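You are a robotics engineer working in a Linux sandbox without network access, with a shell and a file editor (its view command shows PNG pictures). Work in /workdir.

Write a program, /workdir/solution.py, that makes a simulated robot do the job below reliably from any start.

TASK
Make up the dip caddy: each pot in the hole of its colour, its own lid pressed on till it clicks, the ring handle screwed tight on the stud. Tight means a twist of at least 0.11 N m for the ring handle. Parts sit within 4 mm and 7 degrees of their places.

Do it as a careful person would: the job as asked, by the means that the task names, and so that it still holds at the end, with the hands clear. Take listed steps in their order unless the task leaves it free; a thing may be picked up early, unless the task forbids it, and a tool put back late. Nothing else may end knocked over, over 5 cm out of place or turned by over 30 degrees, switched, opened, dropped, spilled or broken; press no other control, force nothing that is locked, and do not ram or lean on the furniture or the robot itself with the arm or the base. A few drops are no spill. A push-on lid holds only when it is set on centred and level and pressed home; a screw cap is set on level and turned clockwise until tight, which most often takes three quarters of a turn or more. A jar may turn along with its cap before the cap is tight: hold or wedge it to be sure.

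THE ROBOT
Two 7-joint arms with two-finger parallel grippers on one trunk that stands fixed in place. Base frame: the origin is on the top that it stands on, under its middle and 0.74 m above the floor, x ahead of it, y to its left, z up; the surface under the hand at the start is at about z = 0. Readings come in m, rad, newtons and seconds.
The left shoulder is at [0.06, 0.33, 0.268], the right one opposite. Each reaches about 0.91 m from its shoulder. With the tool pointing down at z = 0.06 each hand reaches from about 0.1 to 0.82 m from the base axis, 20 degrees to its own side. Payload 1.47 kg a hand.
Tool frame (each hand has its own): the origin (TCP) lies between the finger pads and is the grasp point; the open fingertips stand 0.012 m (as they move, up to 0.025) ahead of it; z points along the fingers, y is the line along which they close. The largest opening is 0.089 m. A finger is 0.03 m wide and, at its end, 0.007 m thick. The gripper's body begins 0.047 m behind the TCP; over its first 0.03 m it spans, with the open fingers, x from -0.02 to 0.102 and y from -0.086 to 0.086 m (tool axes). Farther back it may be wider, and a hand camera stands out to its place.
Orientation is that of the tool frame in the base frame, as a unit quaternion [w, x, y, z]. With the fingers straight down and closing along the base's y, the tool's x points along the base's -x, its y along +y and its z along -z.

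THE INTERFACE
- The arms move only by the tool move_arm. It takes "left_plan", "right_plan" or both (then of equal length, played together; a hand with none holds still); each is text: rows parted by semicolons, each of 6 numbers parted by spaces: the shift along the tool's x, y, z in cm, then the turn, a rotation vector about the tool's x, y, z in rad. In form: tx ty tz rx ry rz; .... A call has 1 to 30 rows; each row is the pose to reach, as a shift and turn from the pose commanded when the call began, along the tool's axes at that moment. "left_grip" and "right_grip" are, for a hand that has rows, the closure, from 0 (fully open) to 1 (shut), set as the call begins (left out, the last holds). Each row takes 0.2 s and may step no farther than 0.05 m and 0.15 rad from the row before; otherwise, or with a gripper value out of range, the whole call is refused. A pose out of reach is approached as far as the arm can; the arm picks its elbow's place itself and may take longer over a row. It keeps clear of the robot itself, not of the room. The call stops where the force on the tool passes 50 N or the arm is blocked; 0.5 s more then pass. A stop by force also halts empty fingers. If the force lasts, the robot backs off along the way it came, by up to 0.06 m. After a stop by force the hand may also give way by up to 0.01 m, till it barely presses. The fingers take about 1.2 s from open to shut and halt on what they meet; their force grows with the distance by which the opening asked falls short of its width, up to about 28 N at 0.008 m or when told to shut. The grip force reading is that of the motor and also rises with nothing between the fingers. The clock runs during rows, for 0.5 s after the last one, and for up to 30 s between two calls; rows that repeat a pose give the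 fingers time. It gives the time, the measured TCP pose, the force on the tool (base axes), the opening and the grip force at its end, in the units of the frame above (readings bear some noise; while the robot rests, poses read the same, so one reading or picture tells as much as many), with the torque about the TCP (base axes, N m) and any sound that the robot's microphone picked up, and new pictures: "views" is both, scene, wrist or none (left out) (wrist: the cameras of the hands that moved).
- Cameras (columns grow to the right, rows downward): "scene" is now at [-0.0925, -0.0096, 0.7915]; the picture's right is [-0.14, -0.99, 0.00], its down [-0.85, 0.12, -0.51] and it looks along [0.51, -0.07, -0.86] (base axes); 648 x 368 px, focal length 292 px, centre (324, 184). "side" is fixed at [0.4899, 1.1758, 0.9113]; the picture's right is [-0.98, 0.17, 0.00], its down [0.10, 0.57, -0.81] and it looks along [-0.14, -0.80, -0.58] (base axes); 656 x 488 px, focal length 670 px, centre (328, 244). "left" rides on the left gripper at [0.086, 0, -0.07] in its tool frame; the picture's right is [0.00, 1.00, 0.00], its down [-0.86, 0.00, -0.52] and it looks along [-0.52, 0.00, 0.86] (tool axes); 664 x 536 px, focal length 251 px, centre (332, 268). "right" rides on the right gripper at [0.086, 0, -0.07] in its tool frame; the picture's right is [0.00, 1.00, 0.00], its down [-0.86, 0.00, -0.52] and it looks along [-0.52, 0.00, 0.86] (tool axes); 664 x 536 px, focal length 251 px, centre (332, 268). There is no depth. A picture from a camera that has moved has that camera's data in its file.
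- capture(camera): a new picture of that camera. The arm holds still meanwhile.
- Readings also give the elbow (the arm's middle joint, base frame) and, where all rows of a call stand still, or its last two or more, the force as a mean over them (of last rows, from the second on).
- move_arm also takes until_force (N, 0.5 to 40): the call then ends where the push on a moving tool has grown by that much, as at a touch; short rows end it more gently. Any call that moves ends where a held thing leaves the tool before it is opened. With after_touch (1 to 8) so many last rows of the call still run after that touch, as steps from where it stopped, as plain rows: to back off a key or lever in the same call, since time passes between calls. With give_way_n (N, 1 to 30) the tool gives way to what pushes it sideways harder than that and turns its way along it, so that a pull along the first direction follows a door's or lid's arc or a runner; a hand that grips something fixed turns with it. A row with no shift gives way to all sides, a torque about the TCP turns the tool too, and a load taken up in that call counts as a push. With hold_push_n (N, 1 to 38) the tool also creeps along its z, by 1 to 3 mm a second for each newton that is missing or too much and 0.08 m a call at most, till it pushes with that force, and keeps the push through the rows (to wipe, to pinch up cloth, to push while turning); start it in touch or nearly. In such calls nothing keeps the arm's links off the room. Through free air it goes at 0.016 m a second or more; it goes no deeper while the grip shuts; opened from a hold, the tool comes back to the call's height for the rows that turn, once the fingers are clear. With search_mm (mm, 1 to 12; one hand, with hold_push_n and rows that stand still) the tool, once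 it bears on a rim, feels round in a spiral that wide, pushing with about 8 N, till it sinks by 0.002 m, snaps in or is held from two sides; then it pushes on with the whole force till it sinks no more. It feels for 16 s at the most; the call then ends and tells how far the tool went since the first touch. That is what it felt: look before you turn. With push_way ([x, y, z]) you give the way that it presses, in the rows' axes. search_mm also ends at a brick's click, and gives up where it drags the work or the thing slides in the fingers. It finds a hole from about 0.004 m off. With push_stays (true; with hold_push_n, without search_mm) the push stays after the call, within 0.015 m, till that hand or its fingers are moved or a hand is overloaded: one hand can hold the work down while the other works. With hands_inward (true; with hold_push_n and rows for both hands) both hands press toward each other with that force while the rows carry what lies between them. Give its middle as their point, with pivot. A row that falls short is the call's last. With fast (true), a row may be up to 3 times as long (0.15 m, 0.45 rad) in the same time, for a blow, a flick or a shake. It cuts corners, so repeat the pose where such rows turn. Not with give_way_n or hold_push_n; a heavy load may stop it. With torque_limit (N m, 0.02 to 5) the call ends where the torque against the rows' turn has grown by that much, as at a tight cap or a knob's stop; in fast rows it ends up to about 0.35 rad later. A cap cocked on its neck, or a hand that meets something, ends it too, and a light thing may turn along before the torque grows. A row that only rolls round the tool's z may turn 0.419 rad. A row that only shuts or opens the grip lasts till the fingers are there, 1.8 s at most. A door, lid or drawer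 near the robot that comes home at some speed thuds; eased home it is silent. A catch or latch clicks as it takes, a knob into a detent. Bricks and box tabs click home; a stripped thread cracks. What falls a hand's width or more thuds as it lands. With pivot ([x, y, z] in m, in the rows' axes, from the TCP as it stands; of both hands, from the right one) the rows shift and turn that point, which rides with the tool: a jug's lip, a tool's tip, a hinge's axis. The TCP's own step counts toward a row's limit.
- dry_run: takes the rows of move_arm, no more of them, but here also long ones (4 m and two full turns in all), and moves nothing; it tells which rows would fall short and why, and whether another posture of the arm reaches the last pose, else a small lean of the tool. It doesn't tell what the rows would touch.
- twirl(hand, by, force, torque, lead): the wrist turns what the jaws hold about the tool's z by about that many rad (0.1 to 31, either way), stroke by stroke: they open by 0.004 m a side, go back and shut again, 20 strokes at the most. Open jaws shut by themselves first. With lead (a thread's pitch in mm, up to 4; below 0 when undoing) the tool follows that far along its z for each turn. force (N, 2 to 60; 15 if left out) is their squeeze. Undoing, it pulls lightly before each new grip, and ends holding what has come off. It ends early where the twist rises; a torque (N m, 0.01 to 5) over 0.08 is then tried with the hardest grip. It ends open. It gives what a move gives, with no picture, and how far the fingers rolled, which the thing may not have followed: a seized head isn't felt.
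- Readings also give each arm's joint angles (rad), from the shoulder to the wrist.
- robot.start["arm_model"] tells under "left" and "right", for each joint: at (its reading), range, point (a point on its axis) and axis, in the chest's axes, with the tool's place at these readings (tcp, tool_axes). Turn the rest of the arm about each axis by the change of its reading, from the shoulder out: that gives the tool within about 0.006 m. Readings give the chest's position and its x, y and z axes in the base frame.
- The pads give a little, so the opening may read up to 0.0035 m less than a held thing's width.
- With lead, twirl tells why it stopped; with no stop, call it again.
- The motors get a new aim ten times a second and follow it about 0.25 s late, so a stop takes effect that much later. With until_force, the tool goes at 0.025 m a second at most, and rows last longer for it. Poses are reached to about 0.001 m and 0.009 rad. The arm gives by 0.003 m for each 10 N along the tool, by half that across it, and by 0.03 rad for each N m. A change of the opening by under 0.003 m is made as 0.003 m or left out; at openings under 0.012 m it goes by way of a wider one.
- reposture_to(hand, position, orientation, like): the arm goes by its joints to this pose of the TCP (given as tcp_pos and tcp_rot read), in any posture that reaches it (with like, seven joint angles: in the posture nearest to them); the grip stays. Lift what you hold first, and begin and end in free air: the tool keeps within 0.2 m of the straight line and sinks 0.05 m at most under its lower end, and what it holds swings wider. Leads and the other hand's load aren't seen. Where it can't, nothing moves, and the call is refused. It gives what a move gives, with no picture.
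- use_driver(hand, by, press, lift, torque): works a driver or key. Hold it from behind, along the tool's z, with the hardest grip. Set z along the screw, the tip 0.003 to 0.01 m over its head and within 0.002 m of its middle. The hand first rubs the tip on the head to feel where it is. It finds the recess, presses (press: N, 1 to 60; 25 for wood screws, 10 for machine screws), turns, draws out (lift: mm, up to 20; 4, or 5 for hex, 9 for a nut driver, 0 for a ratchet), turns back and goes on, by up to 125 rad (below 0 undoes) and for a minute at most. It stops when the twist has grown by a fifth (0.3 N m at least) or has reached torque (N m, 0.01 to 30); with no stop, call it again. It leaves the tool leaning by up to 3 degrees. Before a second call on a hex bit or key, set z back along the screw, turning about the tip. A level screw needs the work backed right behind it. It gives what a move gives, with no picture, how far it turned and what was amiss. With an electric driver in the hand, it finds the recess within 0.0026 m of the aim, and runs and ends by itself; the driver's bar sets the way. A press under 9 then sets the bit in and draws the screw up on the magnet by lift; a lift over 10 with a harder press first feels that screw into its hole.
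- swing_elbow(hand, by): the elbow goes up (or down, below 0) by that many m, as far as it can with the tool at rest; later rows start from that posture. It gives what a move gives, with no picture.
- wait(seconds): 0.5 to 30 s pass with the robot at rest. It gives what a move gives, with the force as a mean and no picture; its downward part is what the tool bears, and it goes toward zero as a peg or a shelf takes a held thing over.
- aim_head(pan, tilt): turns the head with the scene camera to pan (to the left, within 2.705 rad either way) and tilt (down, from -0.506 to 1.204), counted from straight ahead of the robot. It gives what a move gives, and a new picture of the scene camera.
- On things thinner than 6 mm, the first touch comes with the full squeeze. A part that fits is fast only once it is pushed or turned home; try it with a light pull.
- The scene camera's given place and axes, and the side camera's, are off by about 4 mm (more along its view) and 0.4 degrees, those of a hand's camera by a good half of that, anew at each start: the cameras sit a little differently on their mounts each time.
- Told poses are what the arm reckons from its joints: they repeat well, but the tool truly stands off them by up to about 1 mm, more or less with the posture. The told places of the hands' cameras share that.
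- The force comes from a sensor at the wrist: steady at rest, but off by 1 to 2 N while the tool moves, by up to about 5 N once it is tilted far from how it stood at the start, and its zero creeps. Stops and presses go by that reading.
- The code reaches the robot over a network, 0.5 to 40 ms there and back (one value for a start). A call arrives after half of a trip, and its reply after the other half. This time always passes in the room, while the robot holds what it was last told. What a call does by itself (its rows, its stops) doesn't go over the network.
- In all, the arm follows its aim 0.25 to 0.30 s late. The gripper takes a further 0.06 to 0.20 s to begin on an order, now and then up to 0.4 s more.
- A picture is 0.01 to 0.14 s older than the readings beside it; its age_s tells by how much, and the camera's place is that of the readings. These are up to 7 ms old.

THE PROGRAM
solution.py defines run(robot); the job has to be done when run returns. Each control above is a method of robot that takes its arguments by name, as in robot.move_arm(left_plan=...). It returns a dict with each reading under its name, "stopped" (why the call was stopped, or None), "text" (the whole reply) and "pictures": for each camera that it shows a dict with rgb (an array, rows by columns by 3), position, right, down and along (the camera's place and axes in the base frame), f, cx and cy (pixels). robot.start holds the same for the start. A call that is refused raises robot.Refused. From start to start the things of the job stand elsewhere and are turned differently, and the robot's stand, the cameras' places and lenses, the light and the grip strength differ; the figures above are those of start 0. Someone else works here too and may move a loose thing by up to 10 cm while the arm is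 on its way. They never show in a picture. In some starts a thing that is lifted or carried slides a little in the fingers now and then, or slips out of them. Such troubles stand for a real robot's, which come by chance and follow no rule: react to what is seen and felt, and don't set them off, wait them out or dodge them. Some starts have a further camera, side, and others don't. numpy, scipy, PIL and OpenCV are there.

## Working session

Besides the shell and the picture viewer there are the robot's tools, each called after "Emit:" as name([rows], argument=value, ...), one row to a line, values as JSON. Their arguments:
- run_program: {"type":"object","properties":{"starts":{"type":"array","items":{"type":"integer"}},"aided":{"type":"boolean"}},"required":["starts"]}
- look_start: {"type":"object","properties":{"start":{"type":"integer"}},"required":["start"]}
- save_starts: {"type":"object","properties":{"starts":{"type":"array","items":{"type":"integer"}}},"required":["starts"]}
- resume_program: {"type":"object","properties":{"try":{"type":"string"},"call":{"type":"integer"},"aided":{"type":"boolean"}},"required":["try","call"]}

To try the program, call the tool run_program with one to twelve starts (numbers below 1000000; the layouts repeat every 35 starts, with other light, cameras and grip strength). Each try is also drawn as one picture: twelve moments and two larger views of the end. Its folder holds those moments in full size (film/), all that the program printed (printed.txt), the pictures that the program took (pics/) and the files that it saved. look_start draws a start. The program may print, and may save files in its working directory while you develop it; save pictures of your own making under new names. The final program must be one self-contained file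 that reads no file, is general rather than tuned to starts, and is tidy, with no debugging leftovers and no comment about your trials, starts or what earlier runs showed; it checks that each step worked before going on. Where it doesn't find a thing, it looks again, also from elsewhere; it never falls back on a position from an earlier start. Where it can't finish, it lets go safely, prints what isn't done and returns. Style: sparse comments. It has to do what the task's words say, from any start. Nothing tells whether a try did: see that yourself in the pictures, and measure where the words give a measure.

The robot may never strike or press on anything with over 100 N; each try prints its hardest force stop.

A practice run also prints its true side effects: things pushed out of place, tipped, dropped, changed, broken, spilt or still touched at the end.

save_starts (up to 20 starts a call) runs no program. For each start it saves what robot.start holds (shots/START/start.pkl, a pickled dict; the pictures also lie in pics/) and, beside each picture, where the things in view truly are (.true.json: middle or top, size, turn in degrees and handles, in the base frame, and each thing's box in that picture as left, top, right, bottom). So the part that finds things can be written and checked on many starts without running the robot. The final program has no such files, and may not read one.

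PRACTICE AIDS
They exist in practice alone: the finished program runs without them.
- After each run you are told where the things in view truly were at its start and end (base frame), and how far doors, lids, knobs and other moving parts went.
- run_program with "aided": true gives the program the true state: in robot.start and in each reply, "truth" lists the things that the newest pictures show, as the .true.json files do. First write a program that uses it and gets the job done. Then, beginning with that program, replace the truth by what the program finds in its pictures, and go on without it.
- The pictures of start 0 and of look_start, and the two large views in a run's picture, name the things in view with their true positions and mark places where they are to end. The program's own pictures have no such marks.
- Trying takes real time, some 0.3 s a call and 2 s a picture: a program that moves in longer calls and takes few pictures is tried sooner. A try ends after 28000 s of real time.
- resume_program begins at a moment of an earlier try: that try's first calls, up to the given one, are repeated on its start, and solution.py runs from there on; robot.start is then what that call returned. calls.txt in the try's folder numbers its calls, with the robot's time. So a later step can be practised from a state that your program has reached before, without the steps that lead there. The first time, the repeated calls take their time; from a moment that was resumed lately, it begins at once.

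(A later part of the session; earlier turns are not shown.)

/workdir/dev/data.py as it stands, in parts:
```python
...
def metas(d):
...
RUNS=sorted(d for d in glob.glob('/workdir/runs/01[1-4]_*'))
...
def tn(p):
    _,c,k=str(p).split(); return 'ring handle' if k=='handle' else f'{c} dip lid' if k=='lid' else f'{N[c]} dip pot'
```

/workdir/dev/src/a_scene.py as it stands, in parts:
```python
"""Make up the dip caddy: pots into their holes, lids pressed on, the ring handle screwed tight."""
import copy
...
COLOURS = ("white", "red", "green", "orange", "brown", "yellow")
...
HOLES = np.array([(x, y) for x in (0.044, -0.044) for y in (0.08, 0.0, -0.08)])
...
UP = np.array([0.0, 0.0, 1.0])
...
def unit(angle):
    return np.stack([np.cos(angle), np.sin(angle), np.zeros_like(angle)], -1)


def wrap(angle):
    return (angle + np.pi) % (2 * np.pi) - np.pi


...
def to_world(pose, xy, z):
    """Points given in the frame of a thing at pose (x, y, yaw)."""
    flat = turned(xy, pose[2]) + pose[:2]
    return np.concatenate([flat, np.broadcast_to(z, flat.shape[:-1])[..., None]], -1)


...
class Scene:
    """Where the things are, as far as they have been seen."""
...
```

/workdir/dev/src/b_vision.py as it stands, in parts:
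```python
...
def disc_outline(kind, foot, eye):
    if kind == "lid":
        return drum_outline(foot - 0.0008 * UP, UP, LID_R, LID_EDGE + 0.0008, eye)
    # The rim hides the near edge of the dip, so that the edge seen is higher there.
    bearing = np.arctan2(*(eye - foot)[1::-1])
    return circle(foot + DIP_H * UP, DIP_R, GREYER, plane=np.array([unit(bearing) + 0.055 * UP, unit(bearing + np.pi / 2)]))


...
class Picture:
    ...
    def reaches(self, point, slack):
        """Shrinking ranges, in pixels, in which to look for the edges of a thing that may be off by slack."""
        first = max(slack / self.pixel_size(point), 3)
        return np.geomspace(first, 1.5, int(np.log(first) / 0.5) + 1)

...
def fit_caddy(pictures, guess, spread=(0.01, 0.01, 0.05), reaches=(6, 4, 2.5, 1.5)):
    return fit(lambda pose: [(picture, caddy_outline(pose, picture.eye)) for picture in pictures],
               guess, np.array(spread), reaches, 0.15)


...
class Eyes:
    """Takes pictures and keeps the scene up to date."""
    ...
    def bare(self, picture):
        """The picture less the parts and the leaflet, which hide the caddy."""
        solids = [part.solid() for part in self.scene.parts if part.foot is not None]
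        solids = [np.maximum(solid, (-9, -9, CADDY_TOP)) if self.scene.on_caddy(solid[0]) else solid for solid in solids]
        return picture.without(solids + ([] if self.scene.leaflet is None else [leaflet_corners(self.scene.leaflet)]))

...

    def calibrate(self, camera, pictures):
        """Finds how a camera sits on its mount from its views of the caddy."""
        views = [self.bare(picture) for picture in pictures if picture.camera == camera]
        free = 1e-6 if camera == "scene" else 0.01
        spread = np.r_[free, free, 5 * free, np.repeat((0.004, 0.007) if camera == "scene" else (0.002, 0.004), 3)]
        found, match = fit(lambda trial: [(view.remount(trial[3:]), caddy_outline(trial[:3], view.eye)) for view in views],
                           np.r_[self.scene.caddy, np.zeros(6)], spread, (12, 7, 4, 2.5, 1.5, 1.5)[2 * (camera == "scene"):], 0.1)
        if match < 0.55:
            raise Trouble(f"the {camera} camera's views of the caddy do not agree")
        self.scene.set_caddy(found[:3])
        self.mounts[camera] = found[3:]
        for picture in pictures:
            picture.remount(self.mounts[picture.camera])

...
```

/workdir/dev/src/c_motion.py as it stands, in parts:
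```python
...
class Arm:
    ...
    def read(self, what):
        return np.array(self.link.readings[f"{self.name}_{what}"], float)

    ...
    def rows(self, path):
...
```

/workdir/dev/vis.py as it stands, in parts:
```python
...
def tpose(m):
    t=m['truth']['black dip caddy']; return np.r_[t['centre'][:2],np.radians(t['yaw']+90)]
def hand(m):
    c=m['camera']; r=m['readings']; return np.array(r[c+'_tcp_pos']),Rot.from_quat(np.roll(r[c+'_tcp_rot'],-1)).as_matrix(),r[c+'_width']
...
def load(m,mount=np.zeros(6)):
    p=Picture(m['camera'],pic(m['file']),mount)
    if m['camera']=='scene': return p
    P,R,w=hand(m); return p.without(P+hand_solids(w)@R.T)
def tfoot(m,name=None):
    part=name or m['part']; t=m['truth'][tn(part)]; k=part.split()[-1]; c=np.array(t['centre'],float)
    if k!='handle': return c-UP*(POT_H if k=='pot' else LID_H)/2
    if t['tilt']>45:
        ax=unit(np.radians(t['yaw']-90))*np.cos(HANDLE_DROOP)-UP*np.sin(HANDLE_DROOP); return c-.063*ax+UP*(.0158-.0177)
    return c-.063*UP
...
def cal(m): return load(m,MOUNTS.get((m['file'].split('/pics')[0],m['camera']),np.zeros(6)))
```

View /workdir/dev/m.jpg

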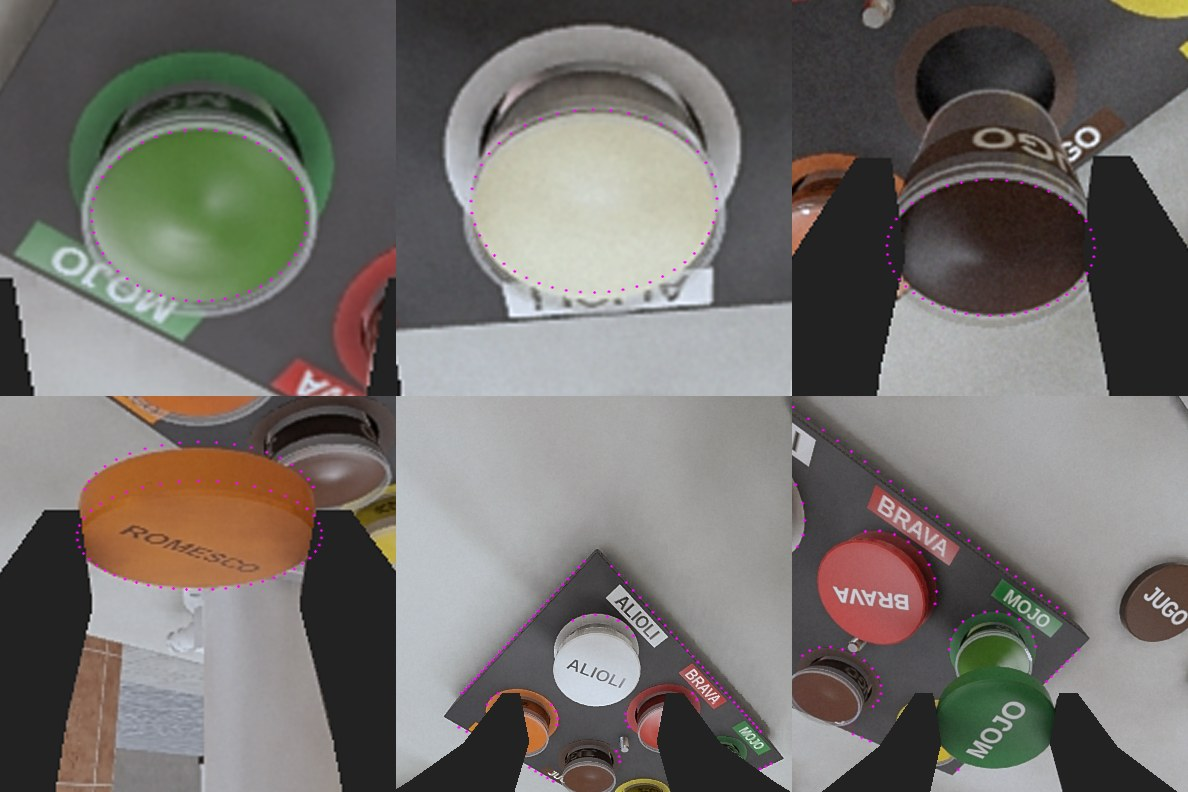

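```bash
cd /workdir && cat > /tmp/e.py <<'E'
exec(open('/workdir/dev/vis.py').read())
import collections
tl=collections.Counter()
for d in RUNS:
    M=metas(d); P=np.array([tpose(m) for m in M if 'black dip caddy' in m['truth']]); dd=P-P[0]; dd[:,2]=np.degrees(wrap(dd[:,2]))/1e3
    print((abs(dd).max(0)*1e3).round(),end=' ')
    for m in M:
        if m['tag']=='seat_pot':
            t=m['truth'][tn(m['part'])]; tl[t.get('tilt',0)]+=1
            if t.get('tilt',0)>1: print('\n',m['file'][14:],t,M[-1]['truth'][tn(m['part'])])
print(tl)
m=[m for m in metas('/workdir/runs/014_start73') if '087_' in m['file']][0]; print(m['truth']['garlic dip pot'],to_world(tpose(m),HOLES[0],0),m['readings']['left_tcp_pos'])
E
python3 /tmp/e.py
```

```text
[1. 1. 0.] [0. 0. 0.] [0. 0. 0.] [1. 0. 0.] [0. 0. 0.] [0. 0. 0.] [0. 0. 0.] [0. 0. 0.] [0. 0. 0.] [1. 0. 0.] [0. 0. 0.] [0. 0. 0.] [0. 0. 0.] [1. 0. 0.] [0. 0. 0.] [0. 0. 0.] [0. 0. 0.] [0. 0. 0.] [1. 0. 0.] [0. 0. 0.] [0. 0. 0.] [0. 0. 0.] [0. 0. 0.] Counter({0: 137})
{'name': 'garlic dip pot', 'centre': [0.172, -0.175, 0.026], 'size': [0.049, 0.049, 0.04], 'yaw': -4.0, 'tilt': 0, 'foot_top_z': [0.006, 0.046]} [ 0.17160331 -0.175161    0.        ] [0.1672, -0.175, 0.1042]
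```

```bash
cd /workdir && cat > /tmp/e.py <<'E'
exec(open('/workdir/dev/vis.py').read())
import collections
rng=np.random.default_rng(1); E=collections.defaultdict(list); rows=[]
for d in RUNS[5+int(sys.argv[1])::2]:
    M=metas(d); cnt=collections.Counter(); anchor={}
    for cam in('left','right'):
        C=[cal(m) for m in M if m['tag']=='calibrate' and m['camera']==cam]; anchor[cam]=fit_caddy(C,tpose(M[12]),reaches=(3,2,1.5))[0]
    for m in M:
        cnt[m['tag'],m['part']]+=1
        if m['tag']!='aim' or cnt[m['tag'],m['part']]>1: continue
        k=m['part'].split()[-1]; col=m['part'].split()[1]; p=cal(m); f=tfoot(m); P,R,w=hand(m); h=np.arctan2(R[0,1],-R[1,1]); ways=np.array([unit(h),R[:,1],UP]); t=m['truth'][tn(m['part'])]
        sc=Scene(); sc.caddy=a=anchor[m['camera']]; ey=Eyes(None,sc)
        for q in sc.parts: q.foot=tfoot(m,str(q)) if tn(q) in m['truth'] else None
        sc.handle.lying=m['truth']['ring handle']['tilt']>45; sc.handle.yaw=np.radians(m['truth']['ring handle']['yaw']-90)
        pose,match=fit_caddy([ey.bare(p)],a,(.0015,.0015,.01),p.reaches(np.r_[a[:2],0],.0025))
        loc=HOLES[COLOURS.index(col)] if k!='handle' else np.zeros(2); tt=to_world(tpose(m),loc,0)
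        r=dict(k=k,file=m['file'][14:],tilt=t.get('tilt',0),match=match,anchor=(to_world(a,loc,0)-tt)@ways.T*1e3,refit=(to_world(pose,loc,0)-tt)@ways.T*1e3)
        if k!='handle':
            f0=f+unit(h)*rng.normal()*.001+UP*rng.normal()*.0005; mid=f0+UP*(POT_H if k=='pot' else LID_H)/2; o=disc_outline(k,f0,p.eye); res=[]
            for tilt in (0,-.045,.045,-.09,.09):
                Q=Rotation.from_rotvec(tilt*R[:,1]).as_matrix(); oo=np.c_[(o[:,:3]-mid)@Q.T+mid,o[:,3:6]@Q.T,o[:,6:]]
                sh,ma=max((fit(lambda t:[(p,oo+np.r_[(t+(x,0,0))@ways,np.zeros(6)])],np.zeros(3),np.array([.003,.001,.0007]),p.reaches(f,.002),.4) +(x,) for x in (-.003,0,.003)),key=lambda q:q[1])[0:2] if 0 else max(((lambda q:(q[0]+(x,0,0),q[1]))(fit(lambda t:[(p,oo+np.r_[(t+(x,0,0))@ways,np.zeros(6)])],np.zeros(3),np.array([.003,.001,.0007]),p.reaches(f,.002),.4)) for x in (-.003,0,.003)),key=lambda q:q[1])
                res.append((ma,tilt,((f0-f)@ways.T+sh)*1e3))
            r['load']=res
        rows.append(r)
pickle.dump(rows,open(f'/tmp/aim{sys.argv[1]}.pkl','wb'))
E
export OMP_NUM_THREADS=1; (python3 /tmp/e.py 0 & python3 /tmp/e.py 1; wait); cat > /tmp/d.py <<'E'
import pickle,numpy as np
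np.set_printoptions(suppress=True,linewidth=170)
R=sum((pickle.load(open(f'/tmp/aim{k}.pkl','rb')) for k in (0,1)),[])
for k in('pot','lid','handle'):
    X=[r for r in R if r['k']==k]; A=np.array([r['anchor'][:2] for r in X]); B=np.array([r['refit'][:2] for r in X]); L=np.array([r['load'][0][2][:2] if k!='handle' else [0,0] for r in X])
    print(k,'match',np.percentile([r['match'] for r in X],[0,5,50]).round(2),'load',L.mean(0).round(2),L.std(0).round(2),abs(L).max(0).round(1))
    for w in (0,.5,1): e=A*(1-w)+B*w-L; print('   w',w,e.mean(0).round(2),e.std(0).round(2),abs(e).max(0).round(1))
    if k=='handle': continue
    g=np.array([max(q[0] for q in r['load'][1:])-r['load'][0][0] for r in X]); print('   gain',np.percentile(g,[50,90,98,100]).round(2))
    for r,gg in zip(X,g):
        if r['tilt']>1 or gg>.1: print('   ',r['file'],r['tilt'],[(round(float(q[0]),2),q[1],round(float(q[2][0]),1)) for q in r['load']])
E
python3 /tmp/d.py
```

```text
pot match [0.68 0.73 0.85] load [-0.65 -0.16] [0.94 0.45] [4.3 2.2]
   w 0 [0.59 0.03] [0.94 0.64] [4.2 2.9]
   w 0.5 [ 0.57 -0.02] [0.89 0.51] [4.  1.7]
   w 1 [ 0.54 -0.06] [0.86 0.52] [4.  1.9]
   gain [-0.02  0.13  0.23  0.29]
    013_start19/pics/1209_left.png 0 [(0.45, 0, -1.0), (0.5, -0.045, -2.3), (0.39, 0.045, 0.4), (0.57, -0.09, -3.3), (0.35, 0.09, 1.8)]
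    013_start26/pics/116_left.png 0 [(0.68, 0, 0.5), (0.85, -0.045, 2.0), (0.69, 0.045, 2.3), (0.49, -0.09, -2.3), (0.41, 0.09, 0.2)]
    013_start26/pics/220_right.png 0 [(0.8, 0, -0.1), (0.93, -0.045, -1.3), (0.59, 0.045, 0.9), (0.83, -0.09, -2.2), (0.52, 0.09, 2.1)]
    013_start32/pics/135_left.png 1 [(0.81, 0, -1.3), (0.93, -0.045, 0.9), (0.68, 0.045, 1.1), (0.88, -0.09, -3.7), (0.37, 0.09, -5.6)]
    014_start1/pics/097_left.png 0 [(0.58, 0, -1.0), (0.85, -0.045, 0.7), (0.67, 0.045, 1.0), (0.8, -0.09, -3.6), (0.41, 0.09, 2.5)]
    014_start1/pics/145_right.png 0 [(0.51, 0, 1.1), (0.8, -0.045, 0.3), (0.64, 0.045, 2.6), (0.79, -0.09, -5.0), (0.37, 0.09, 0.4)]
    014_start1/pics/179_left.png 0 [(0.74, 0, -0.5), (0.87, -0.045, 1.3), (0.63, 0.045, 1.7), (0.85, -0.09, -3.2), (0.35, 0.09, -4.7)]
    014_start33/pics/079_left.png 0 [(0.74, 0, 0.3), (0.89, -0.045, 1.9), (0.68, 0.045, 2.3), (0.58, -0.09, -2.5), (0.38, 0.09, 0.4)]
    014_start33/pics/136_right.png 0 [(0.79, 0, -1.4), (0.9, -0.045, 1.0), (0.65, 0.045, 1.2), (0.71, -0.09, -3.9), (0.34, 0.09, 2.5)]
    014_start48/pics/100_left.png 0 [(0.56, 0, -2.1), (0.79, -0.045, 1.5), (0.67, 0.045, 2.3), (0.56, -0.09, 5.1), (0.32, 0.09, -1.3)]
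    014_start55/pics/100_left.png 4 [(0.59, 0, -0.2), (0.7, -0.045, -2.2), (0.43, 0.045, 1.4), (0.55, -0.09, -3.6), (0.34, 0.09, -2.3)]
    014_start55/pics/273_left.png 1 [(0.83, 0, -1.2), (0.91, -0.045, -3.6), (0.44, 0.045, 0.3), (0.95, -0.09, -1.6), (0.39, 0.09, -3.6)]
    013_start20/pics/236_right.png 1 [(0.77, 0, -0.0), (0.87, -0.045, 1.8), (0.68, 0.045, 2.4), (0.71, -0.09, -2.5), (0.39, 0.09, -0.0)]
    013_start24/pics/170_right.png 0 [(0.77, 0, -1.1), (0.9, -0.045, 1.8), (0.61, 0.045, 1.9), (0.65, -0.09, -4.3), (0.43, 0.09, -1.9)]
    014_start30/pics/103_right.png 0 [(0.66, 0, -0.2), (0.76, -0.045, 1.3), (0.65, 0.045, 1.5), (0.82, -0.09, -3.6), (0.43, 0.09, -0.3)]
    014_start30/pics/138_right.png 5 [(0.6, 0, -1.0), (0.66, -0.045, -1.0), (0.49, 0.045, -1.5), (0.64, -0.09, -0.9), (0.42, 0.09, -2.0)]
    014_start30/pics/159_left.png 0 [(0.57, 0, -0.4), (0.45, -0.045, -1.5), (0.54, 0.045, 1.5), (0.69, -0.09, -3.2), (0.25, 0.09, -0.4)]
    014_start54/pics/098_left.png 0 [(0.69, 0, -0.2), (0.82, -0.045, 1.7), (0.64, 0.045, 2.3), (0.52, -0.09, 3.1), (0.36, 0.09, 3.6)]
    014_start73/pics/082_left.png 0 [(0.77, 0, -1.2), (0.86, -0.045, 1.7), (0.64, 0.045, 1.8), (0.88, -0.09, -3.6), (0.37, 0.09, -1.7)]
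    014_start73/pics/176_left.png 0 [(0.75, 0, -0.8), (0.91, -0.045, 1.2), (0.58, 0.045, 1.4), (0.51, -0.09, 2.1), (0.42, 0.09, -1.2)]
lid match [0.64 0.69 0.82] load [ 0.26 -0.02] [0.62 0.53] [2.3 1.8]
   w 0 [-0.22  0.05] [0.59 0.55] [1.8 1.7]
   w 0.5 [-0.29  0.05] [0.57 0.5 ] [1.7 1.5]
   w 1 [-0.35  0.05] [0.63 0.56] [2.1 1.3]
   gain [-0.22 -0.09 -0.01  0.32]
    014_start30/pics/405_right.png 3 [(0.39, 0, -2.3), (0.31, -0.045, 3.8), (0.71, 0.045, 0.2), (0.17, -0.09, -3.3), (0.33, 0.09, 0.7)]
handle match [0.83 0.85 0.92] load [0. 0.] [0. 0.] [0 0]
   w 0 [-0.09 -0.08] [0.51 0.68] [1.4 1.3]
   w 0.5 [-0.04 -0.05] [0.49 0.65] [0.9 1.4]
   w 1 [ 0.01 -0.01] [0.57 0.66] [1.  1.5]
```

```bash
cd /workdir && wc -l dev/src/* && cat dev/build.py && cat dev/src/a_scene.py
```

```text
  192 dev/src/a_scene.py
  504 dev/src/b_vision.py
  322 dev/src/c_motion.py
  461 dev/src/d_job.py
   60 dev/src/x_truth.py
   47 dev/src/y_debug.py
 1586 total
import sys
mode=sys.argv[1]
parts={'aided':['a_scene','c_motion','d_job','x_truth','y_debug'],'log':['a_scene','b_vision','c_motion','d_job','y_debug','z_log'],'final':['a_scene','b_vision','c_motion','d_job']}[mode]
src=''.join(open(f'/workdir/dev/src/{p}.py').read() for p in parts)
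if len(sys.argv)>2: src+=open(sys.argv[2]).read()
open('/workdir/solution.py','w').write(src); compile(src,'solution.py','exec'); print(mode,len(src.splitlines()),'lines')
"""Make up the dip caddy: pots into their holes, lids pressed on, the ring handle screwed tight."""
import copy
import itertools
from dataclasses import dataclass, field, replace

import cv2
import numpy as np
from scipy import ndimage
from scipy.optimize import least_squares, linear_sum_assignment
from scipy.spatial.transform import Rotation

COLOURS = ("white", "red", "green", "orange", "brown", "yellow")

# Sizes of the parts, m.
POT_R, POT_H, DIP_R, DIP_H = 0.0245, 0.040, 0.0227, 0.0378
LID_R, LID_H, LID_EDGE = 0.0277, 0.010, 0.0083
CADDY_HALF, CADDY_TOP, HOLE_FLOOR = np.array([0.092, 0.128]), 0.0243, 0.006
HOLES = np.array([(x, y) for x in (0.044, -0.044) for y in (0.08, 0.0, -0.08)])
HOLE_R, COLLAR_R = 0.0234, 0.0306
LID_RESTING, LID_HOME = 0.041, 0.039
STUD_R, STUD_TOP, KNOB_RESTING = 0.0045, 0.037, 0.029
KNOB_R, KNOB_H, SHAFT_R = 0.0158, 0.0163, 0.003
RING_R, WIRE_R, RING_AT, HANDLE_H, HANDLE_DROOP = 0.0215, 0.0027, 0.101, 0.126, np.radians(7)
LEAFLET_HALF, LEAFLET_H, LEAFLET_LEAN = np.array([0.097, 0.21]), 0.265, np.radians(63)

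SHOULDERS = {"left": np.array([0.06, 0.33, 0.268]), "right": np.array([0.06, -0.33, 0.268])}
UP = np.array([0.0, 0.0, 1.0])


class Trouble(Exception):
    """A step did not work."""


class Blocked(Trouble):
    """An arm did not get where it was sent."""


class Moved(Trouble):
    """A thing is not where it was seen."""


def unit(angle):
    return np.stack([np.cos(angle), np.sin(angle), np.zeros_like(angle)], -1)


def wrap(angle):
    return (angle + np.pi) % (2 * np.pi) - np.pi


def turned(xy, angle):
    c, s = np.cos(angle), np.sin(angle)
    return np.asarray(xy) @ np.array([[c, s], [-s, c]])


def to_world(pose, xy, z):
    """Points given in the frame of a thing at pose (x, y, yaw)."""
    flat = turned(xy, pose[2]) + pose[:2]
    return np.concatenate([flat, np.broadcast_to(z, flat.shape[:-1])[..., None]], -1)


def to_local(pose, points):
    return turned(np.asarray(points)[..., :2] - pose[:2], -pose[2])


def cylinder_gap(points, centre, radius, top):
    aside = np.hypot(points[..., 0] - centre[0], points[..., 1] - centre[1]) - radius
    return np.maximum(aside, points[..., 2] - top)


def box_gap(points, pose, half, top):
    aside = np.abs(to_local(pose, points)) - half
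    flat = np.linalg.norm(np.maximum(aside, 0), axis=-1) + np.minimum(aside.max(-1), 0)
    return np.maximum(flat, points[..., 2] - top)


def rod_gap(points, start, end, radius):
    way = np.subtract(end, start)
    share = np.clip((points - start) @ way / (way @ way), 0, 1)
    return np.linalg.norm(points - start - share[..., None] * way, axis=-1) - radius


@dataclass(eq=False)
class Part:
    """A pot, a lid or the handle. Its foot is the middle of its underside."""
    kind: str
    colour: str = "ring"
    foot: np.ndarray = None
    yaw: float = 0.0
    lying: bool = False
    done: bool = False
    missed_at: list = field(default_factory=list)

    def __str__(self):
        return f"the {self.colour} {self.kind}"

    @property
    def radius(self):
        return {"pot": POT_R, "lid": LID_R, "handle": KNOB_R}[self.kind]

    @property
    def height(self):
        return {"pot": POT_H, "lid": LID_H, "handle": HANDLE_H}[self.kind]

    @property
    def axis(self):
        if not self.lying:
            return UP
        return unit(self.yaw) * np.cos(HANDLE_DROOP) - UP * np.sin(HANDLE_DROOP)

    @property
    def section(self):
        """Two directions across the axis; the first is level."""
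        level = unit(self.yaw + np.pi / 2)
        return np.array([level, np.cross(self.axis, level)])

    def spheres(self):
        """The part as rows of x, y, z, radius."""
        if self.kind == "handle":
            along = np.array([0.01, 0.04, 0.06, RING_AT])
            return np.c_[self.foot + along[:, None] * self.axis, [0.017, 0.005, 0.005, 0.025]]
        rim = self.foot + self.radius * unit(np.linspace(0, 2 * np.pi, 12, endpoint=False))
        return np.c_[rim, np.zeros(len(rim))]

    def solid(self):
        """The corners of a prism round the part."""
        rim = unit(np.linspace(0, 2 * np.pi, 16, endpoint=False))[:, :2] @ self.section
        top = max(self.radius, RING_R + WIRE_R) * rim + self.height * self.axis
        return self.foot + np.vstack([self.radius * rim, top])

    def gap(self, points):
        if self.lying:
            return rod_gap(points, self.foot + 0.01 * self.axis, self.foot + RING_AT * self.axis, 0.025)
        radius = max(self.radius, 0.025 if self.kind == "handle" else 0)
        return cylinder_gap(points, self.foot, radius, self.foot[2] + self.height)


class Scene:
    """Where the things are, as far as they have been seen."""

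    def __init__(self):
        self.pots = {colour: Part("pot", colour) for colour in COLOURS}
        self.lids = {colour: Part("lid", colour) for colour in COLOURS}
        self.handle = Part("handle", lying=True)
        self.parts = [*self.pots.values(), *self.lids.values(), self.handle]
        self.caddy = None
        self.holes = {}
        self.leaflet = None

    def set_caddy(self, pose):
        for part in self.parts:
            if part.foot is not None and self.on_caddy(part.foot):
                part.foot = to_world(pose, to_local(self.caddy, part.foot), part.foot[2])
        self.caddy = pose

    def hole(self, colour):
        return to_world(self.caddy, self.holes[colour], HOLE_FLOOR)

    def on_caddy(self, points):
        return (np.abs(to_local(self.caddy, points)) < CADDY_HALF).all(-1)

    def in_place(self, part):
        """Whether a pot stands in its hole, or a lid lies over it."""
        return part.foot is not None and np.linalg.norm((part.foot - self.hole(part.colour))[:2]) < 0.0055

    def furniture_gap(self, points):
        """Distance to the leaflet and to the wall behind it, less a margin."""
        if self.leaflet is None:
            return np.maximum(0.36 - points[..., 0], points[..., 2] - LEAFLET_H)
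        ahead = to_local(self.leaflet, points)[..., 0] + LEAFLET_HALF[0]
        face = points[..., 2] * np.cos(LEAFLET_LEAN) - ahead * np.sin(LEAFLET_LEAN)
        leaflet = np.maximum(box_gap(points, self.leaflet, LEAFLET_HALF, LEAFLET_H), face) - 0.008
        return np.minimum(leaflet, self.leaflet[0] + LEAFLET_HALF[0] + 0.01 - points[..., 0])

    @staticmethod
    def robot_gap(points):
        """Distance to the arms' columns and the head's mast."""
        gaps = [cylinder_gap(points, (0.005, 0), 0.052, 0.08),
                box_gap(points, np.array([-0.015, 0, 0]), (0.09, 0.025), 0.11),
                rod_gap(points, (0, 0, 0.1), (-0.12, 0, 0.75), 0.022)]
        for shoulder in SHOULDERS.values():
            gaps += [cylinder_gap(points, shoulder, 0.063, 0.012), cylinder_gap(points, shoulder, 0.047, 0.32),
                     box_gap(points, np.array([shoulder[0] - 0.06, shoulder[1], 0]), (0.035, 0.028), 0.06)]
        return np.min(gaps, 0)

    def gap(self, points, skip=()):
        """Distance from each point to the nearest thing other than the table."""
        gaps = [self.furniture_gap(points), self.robot_gap(points)]
        if self.caddy is not None:
            gaps += [box_gap(points, self.caddy, CADDY_HALF, CADDY_TOP),
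                     cylinder_gap(points, self.caddy, STUD_R, STUD_TOP)]
        gaps += [part.gap(points) for part in self.parts if part.foot is not None and part not in skip]
        return np.min(gaps, 0)
```

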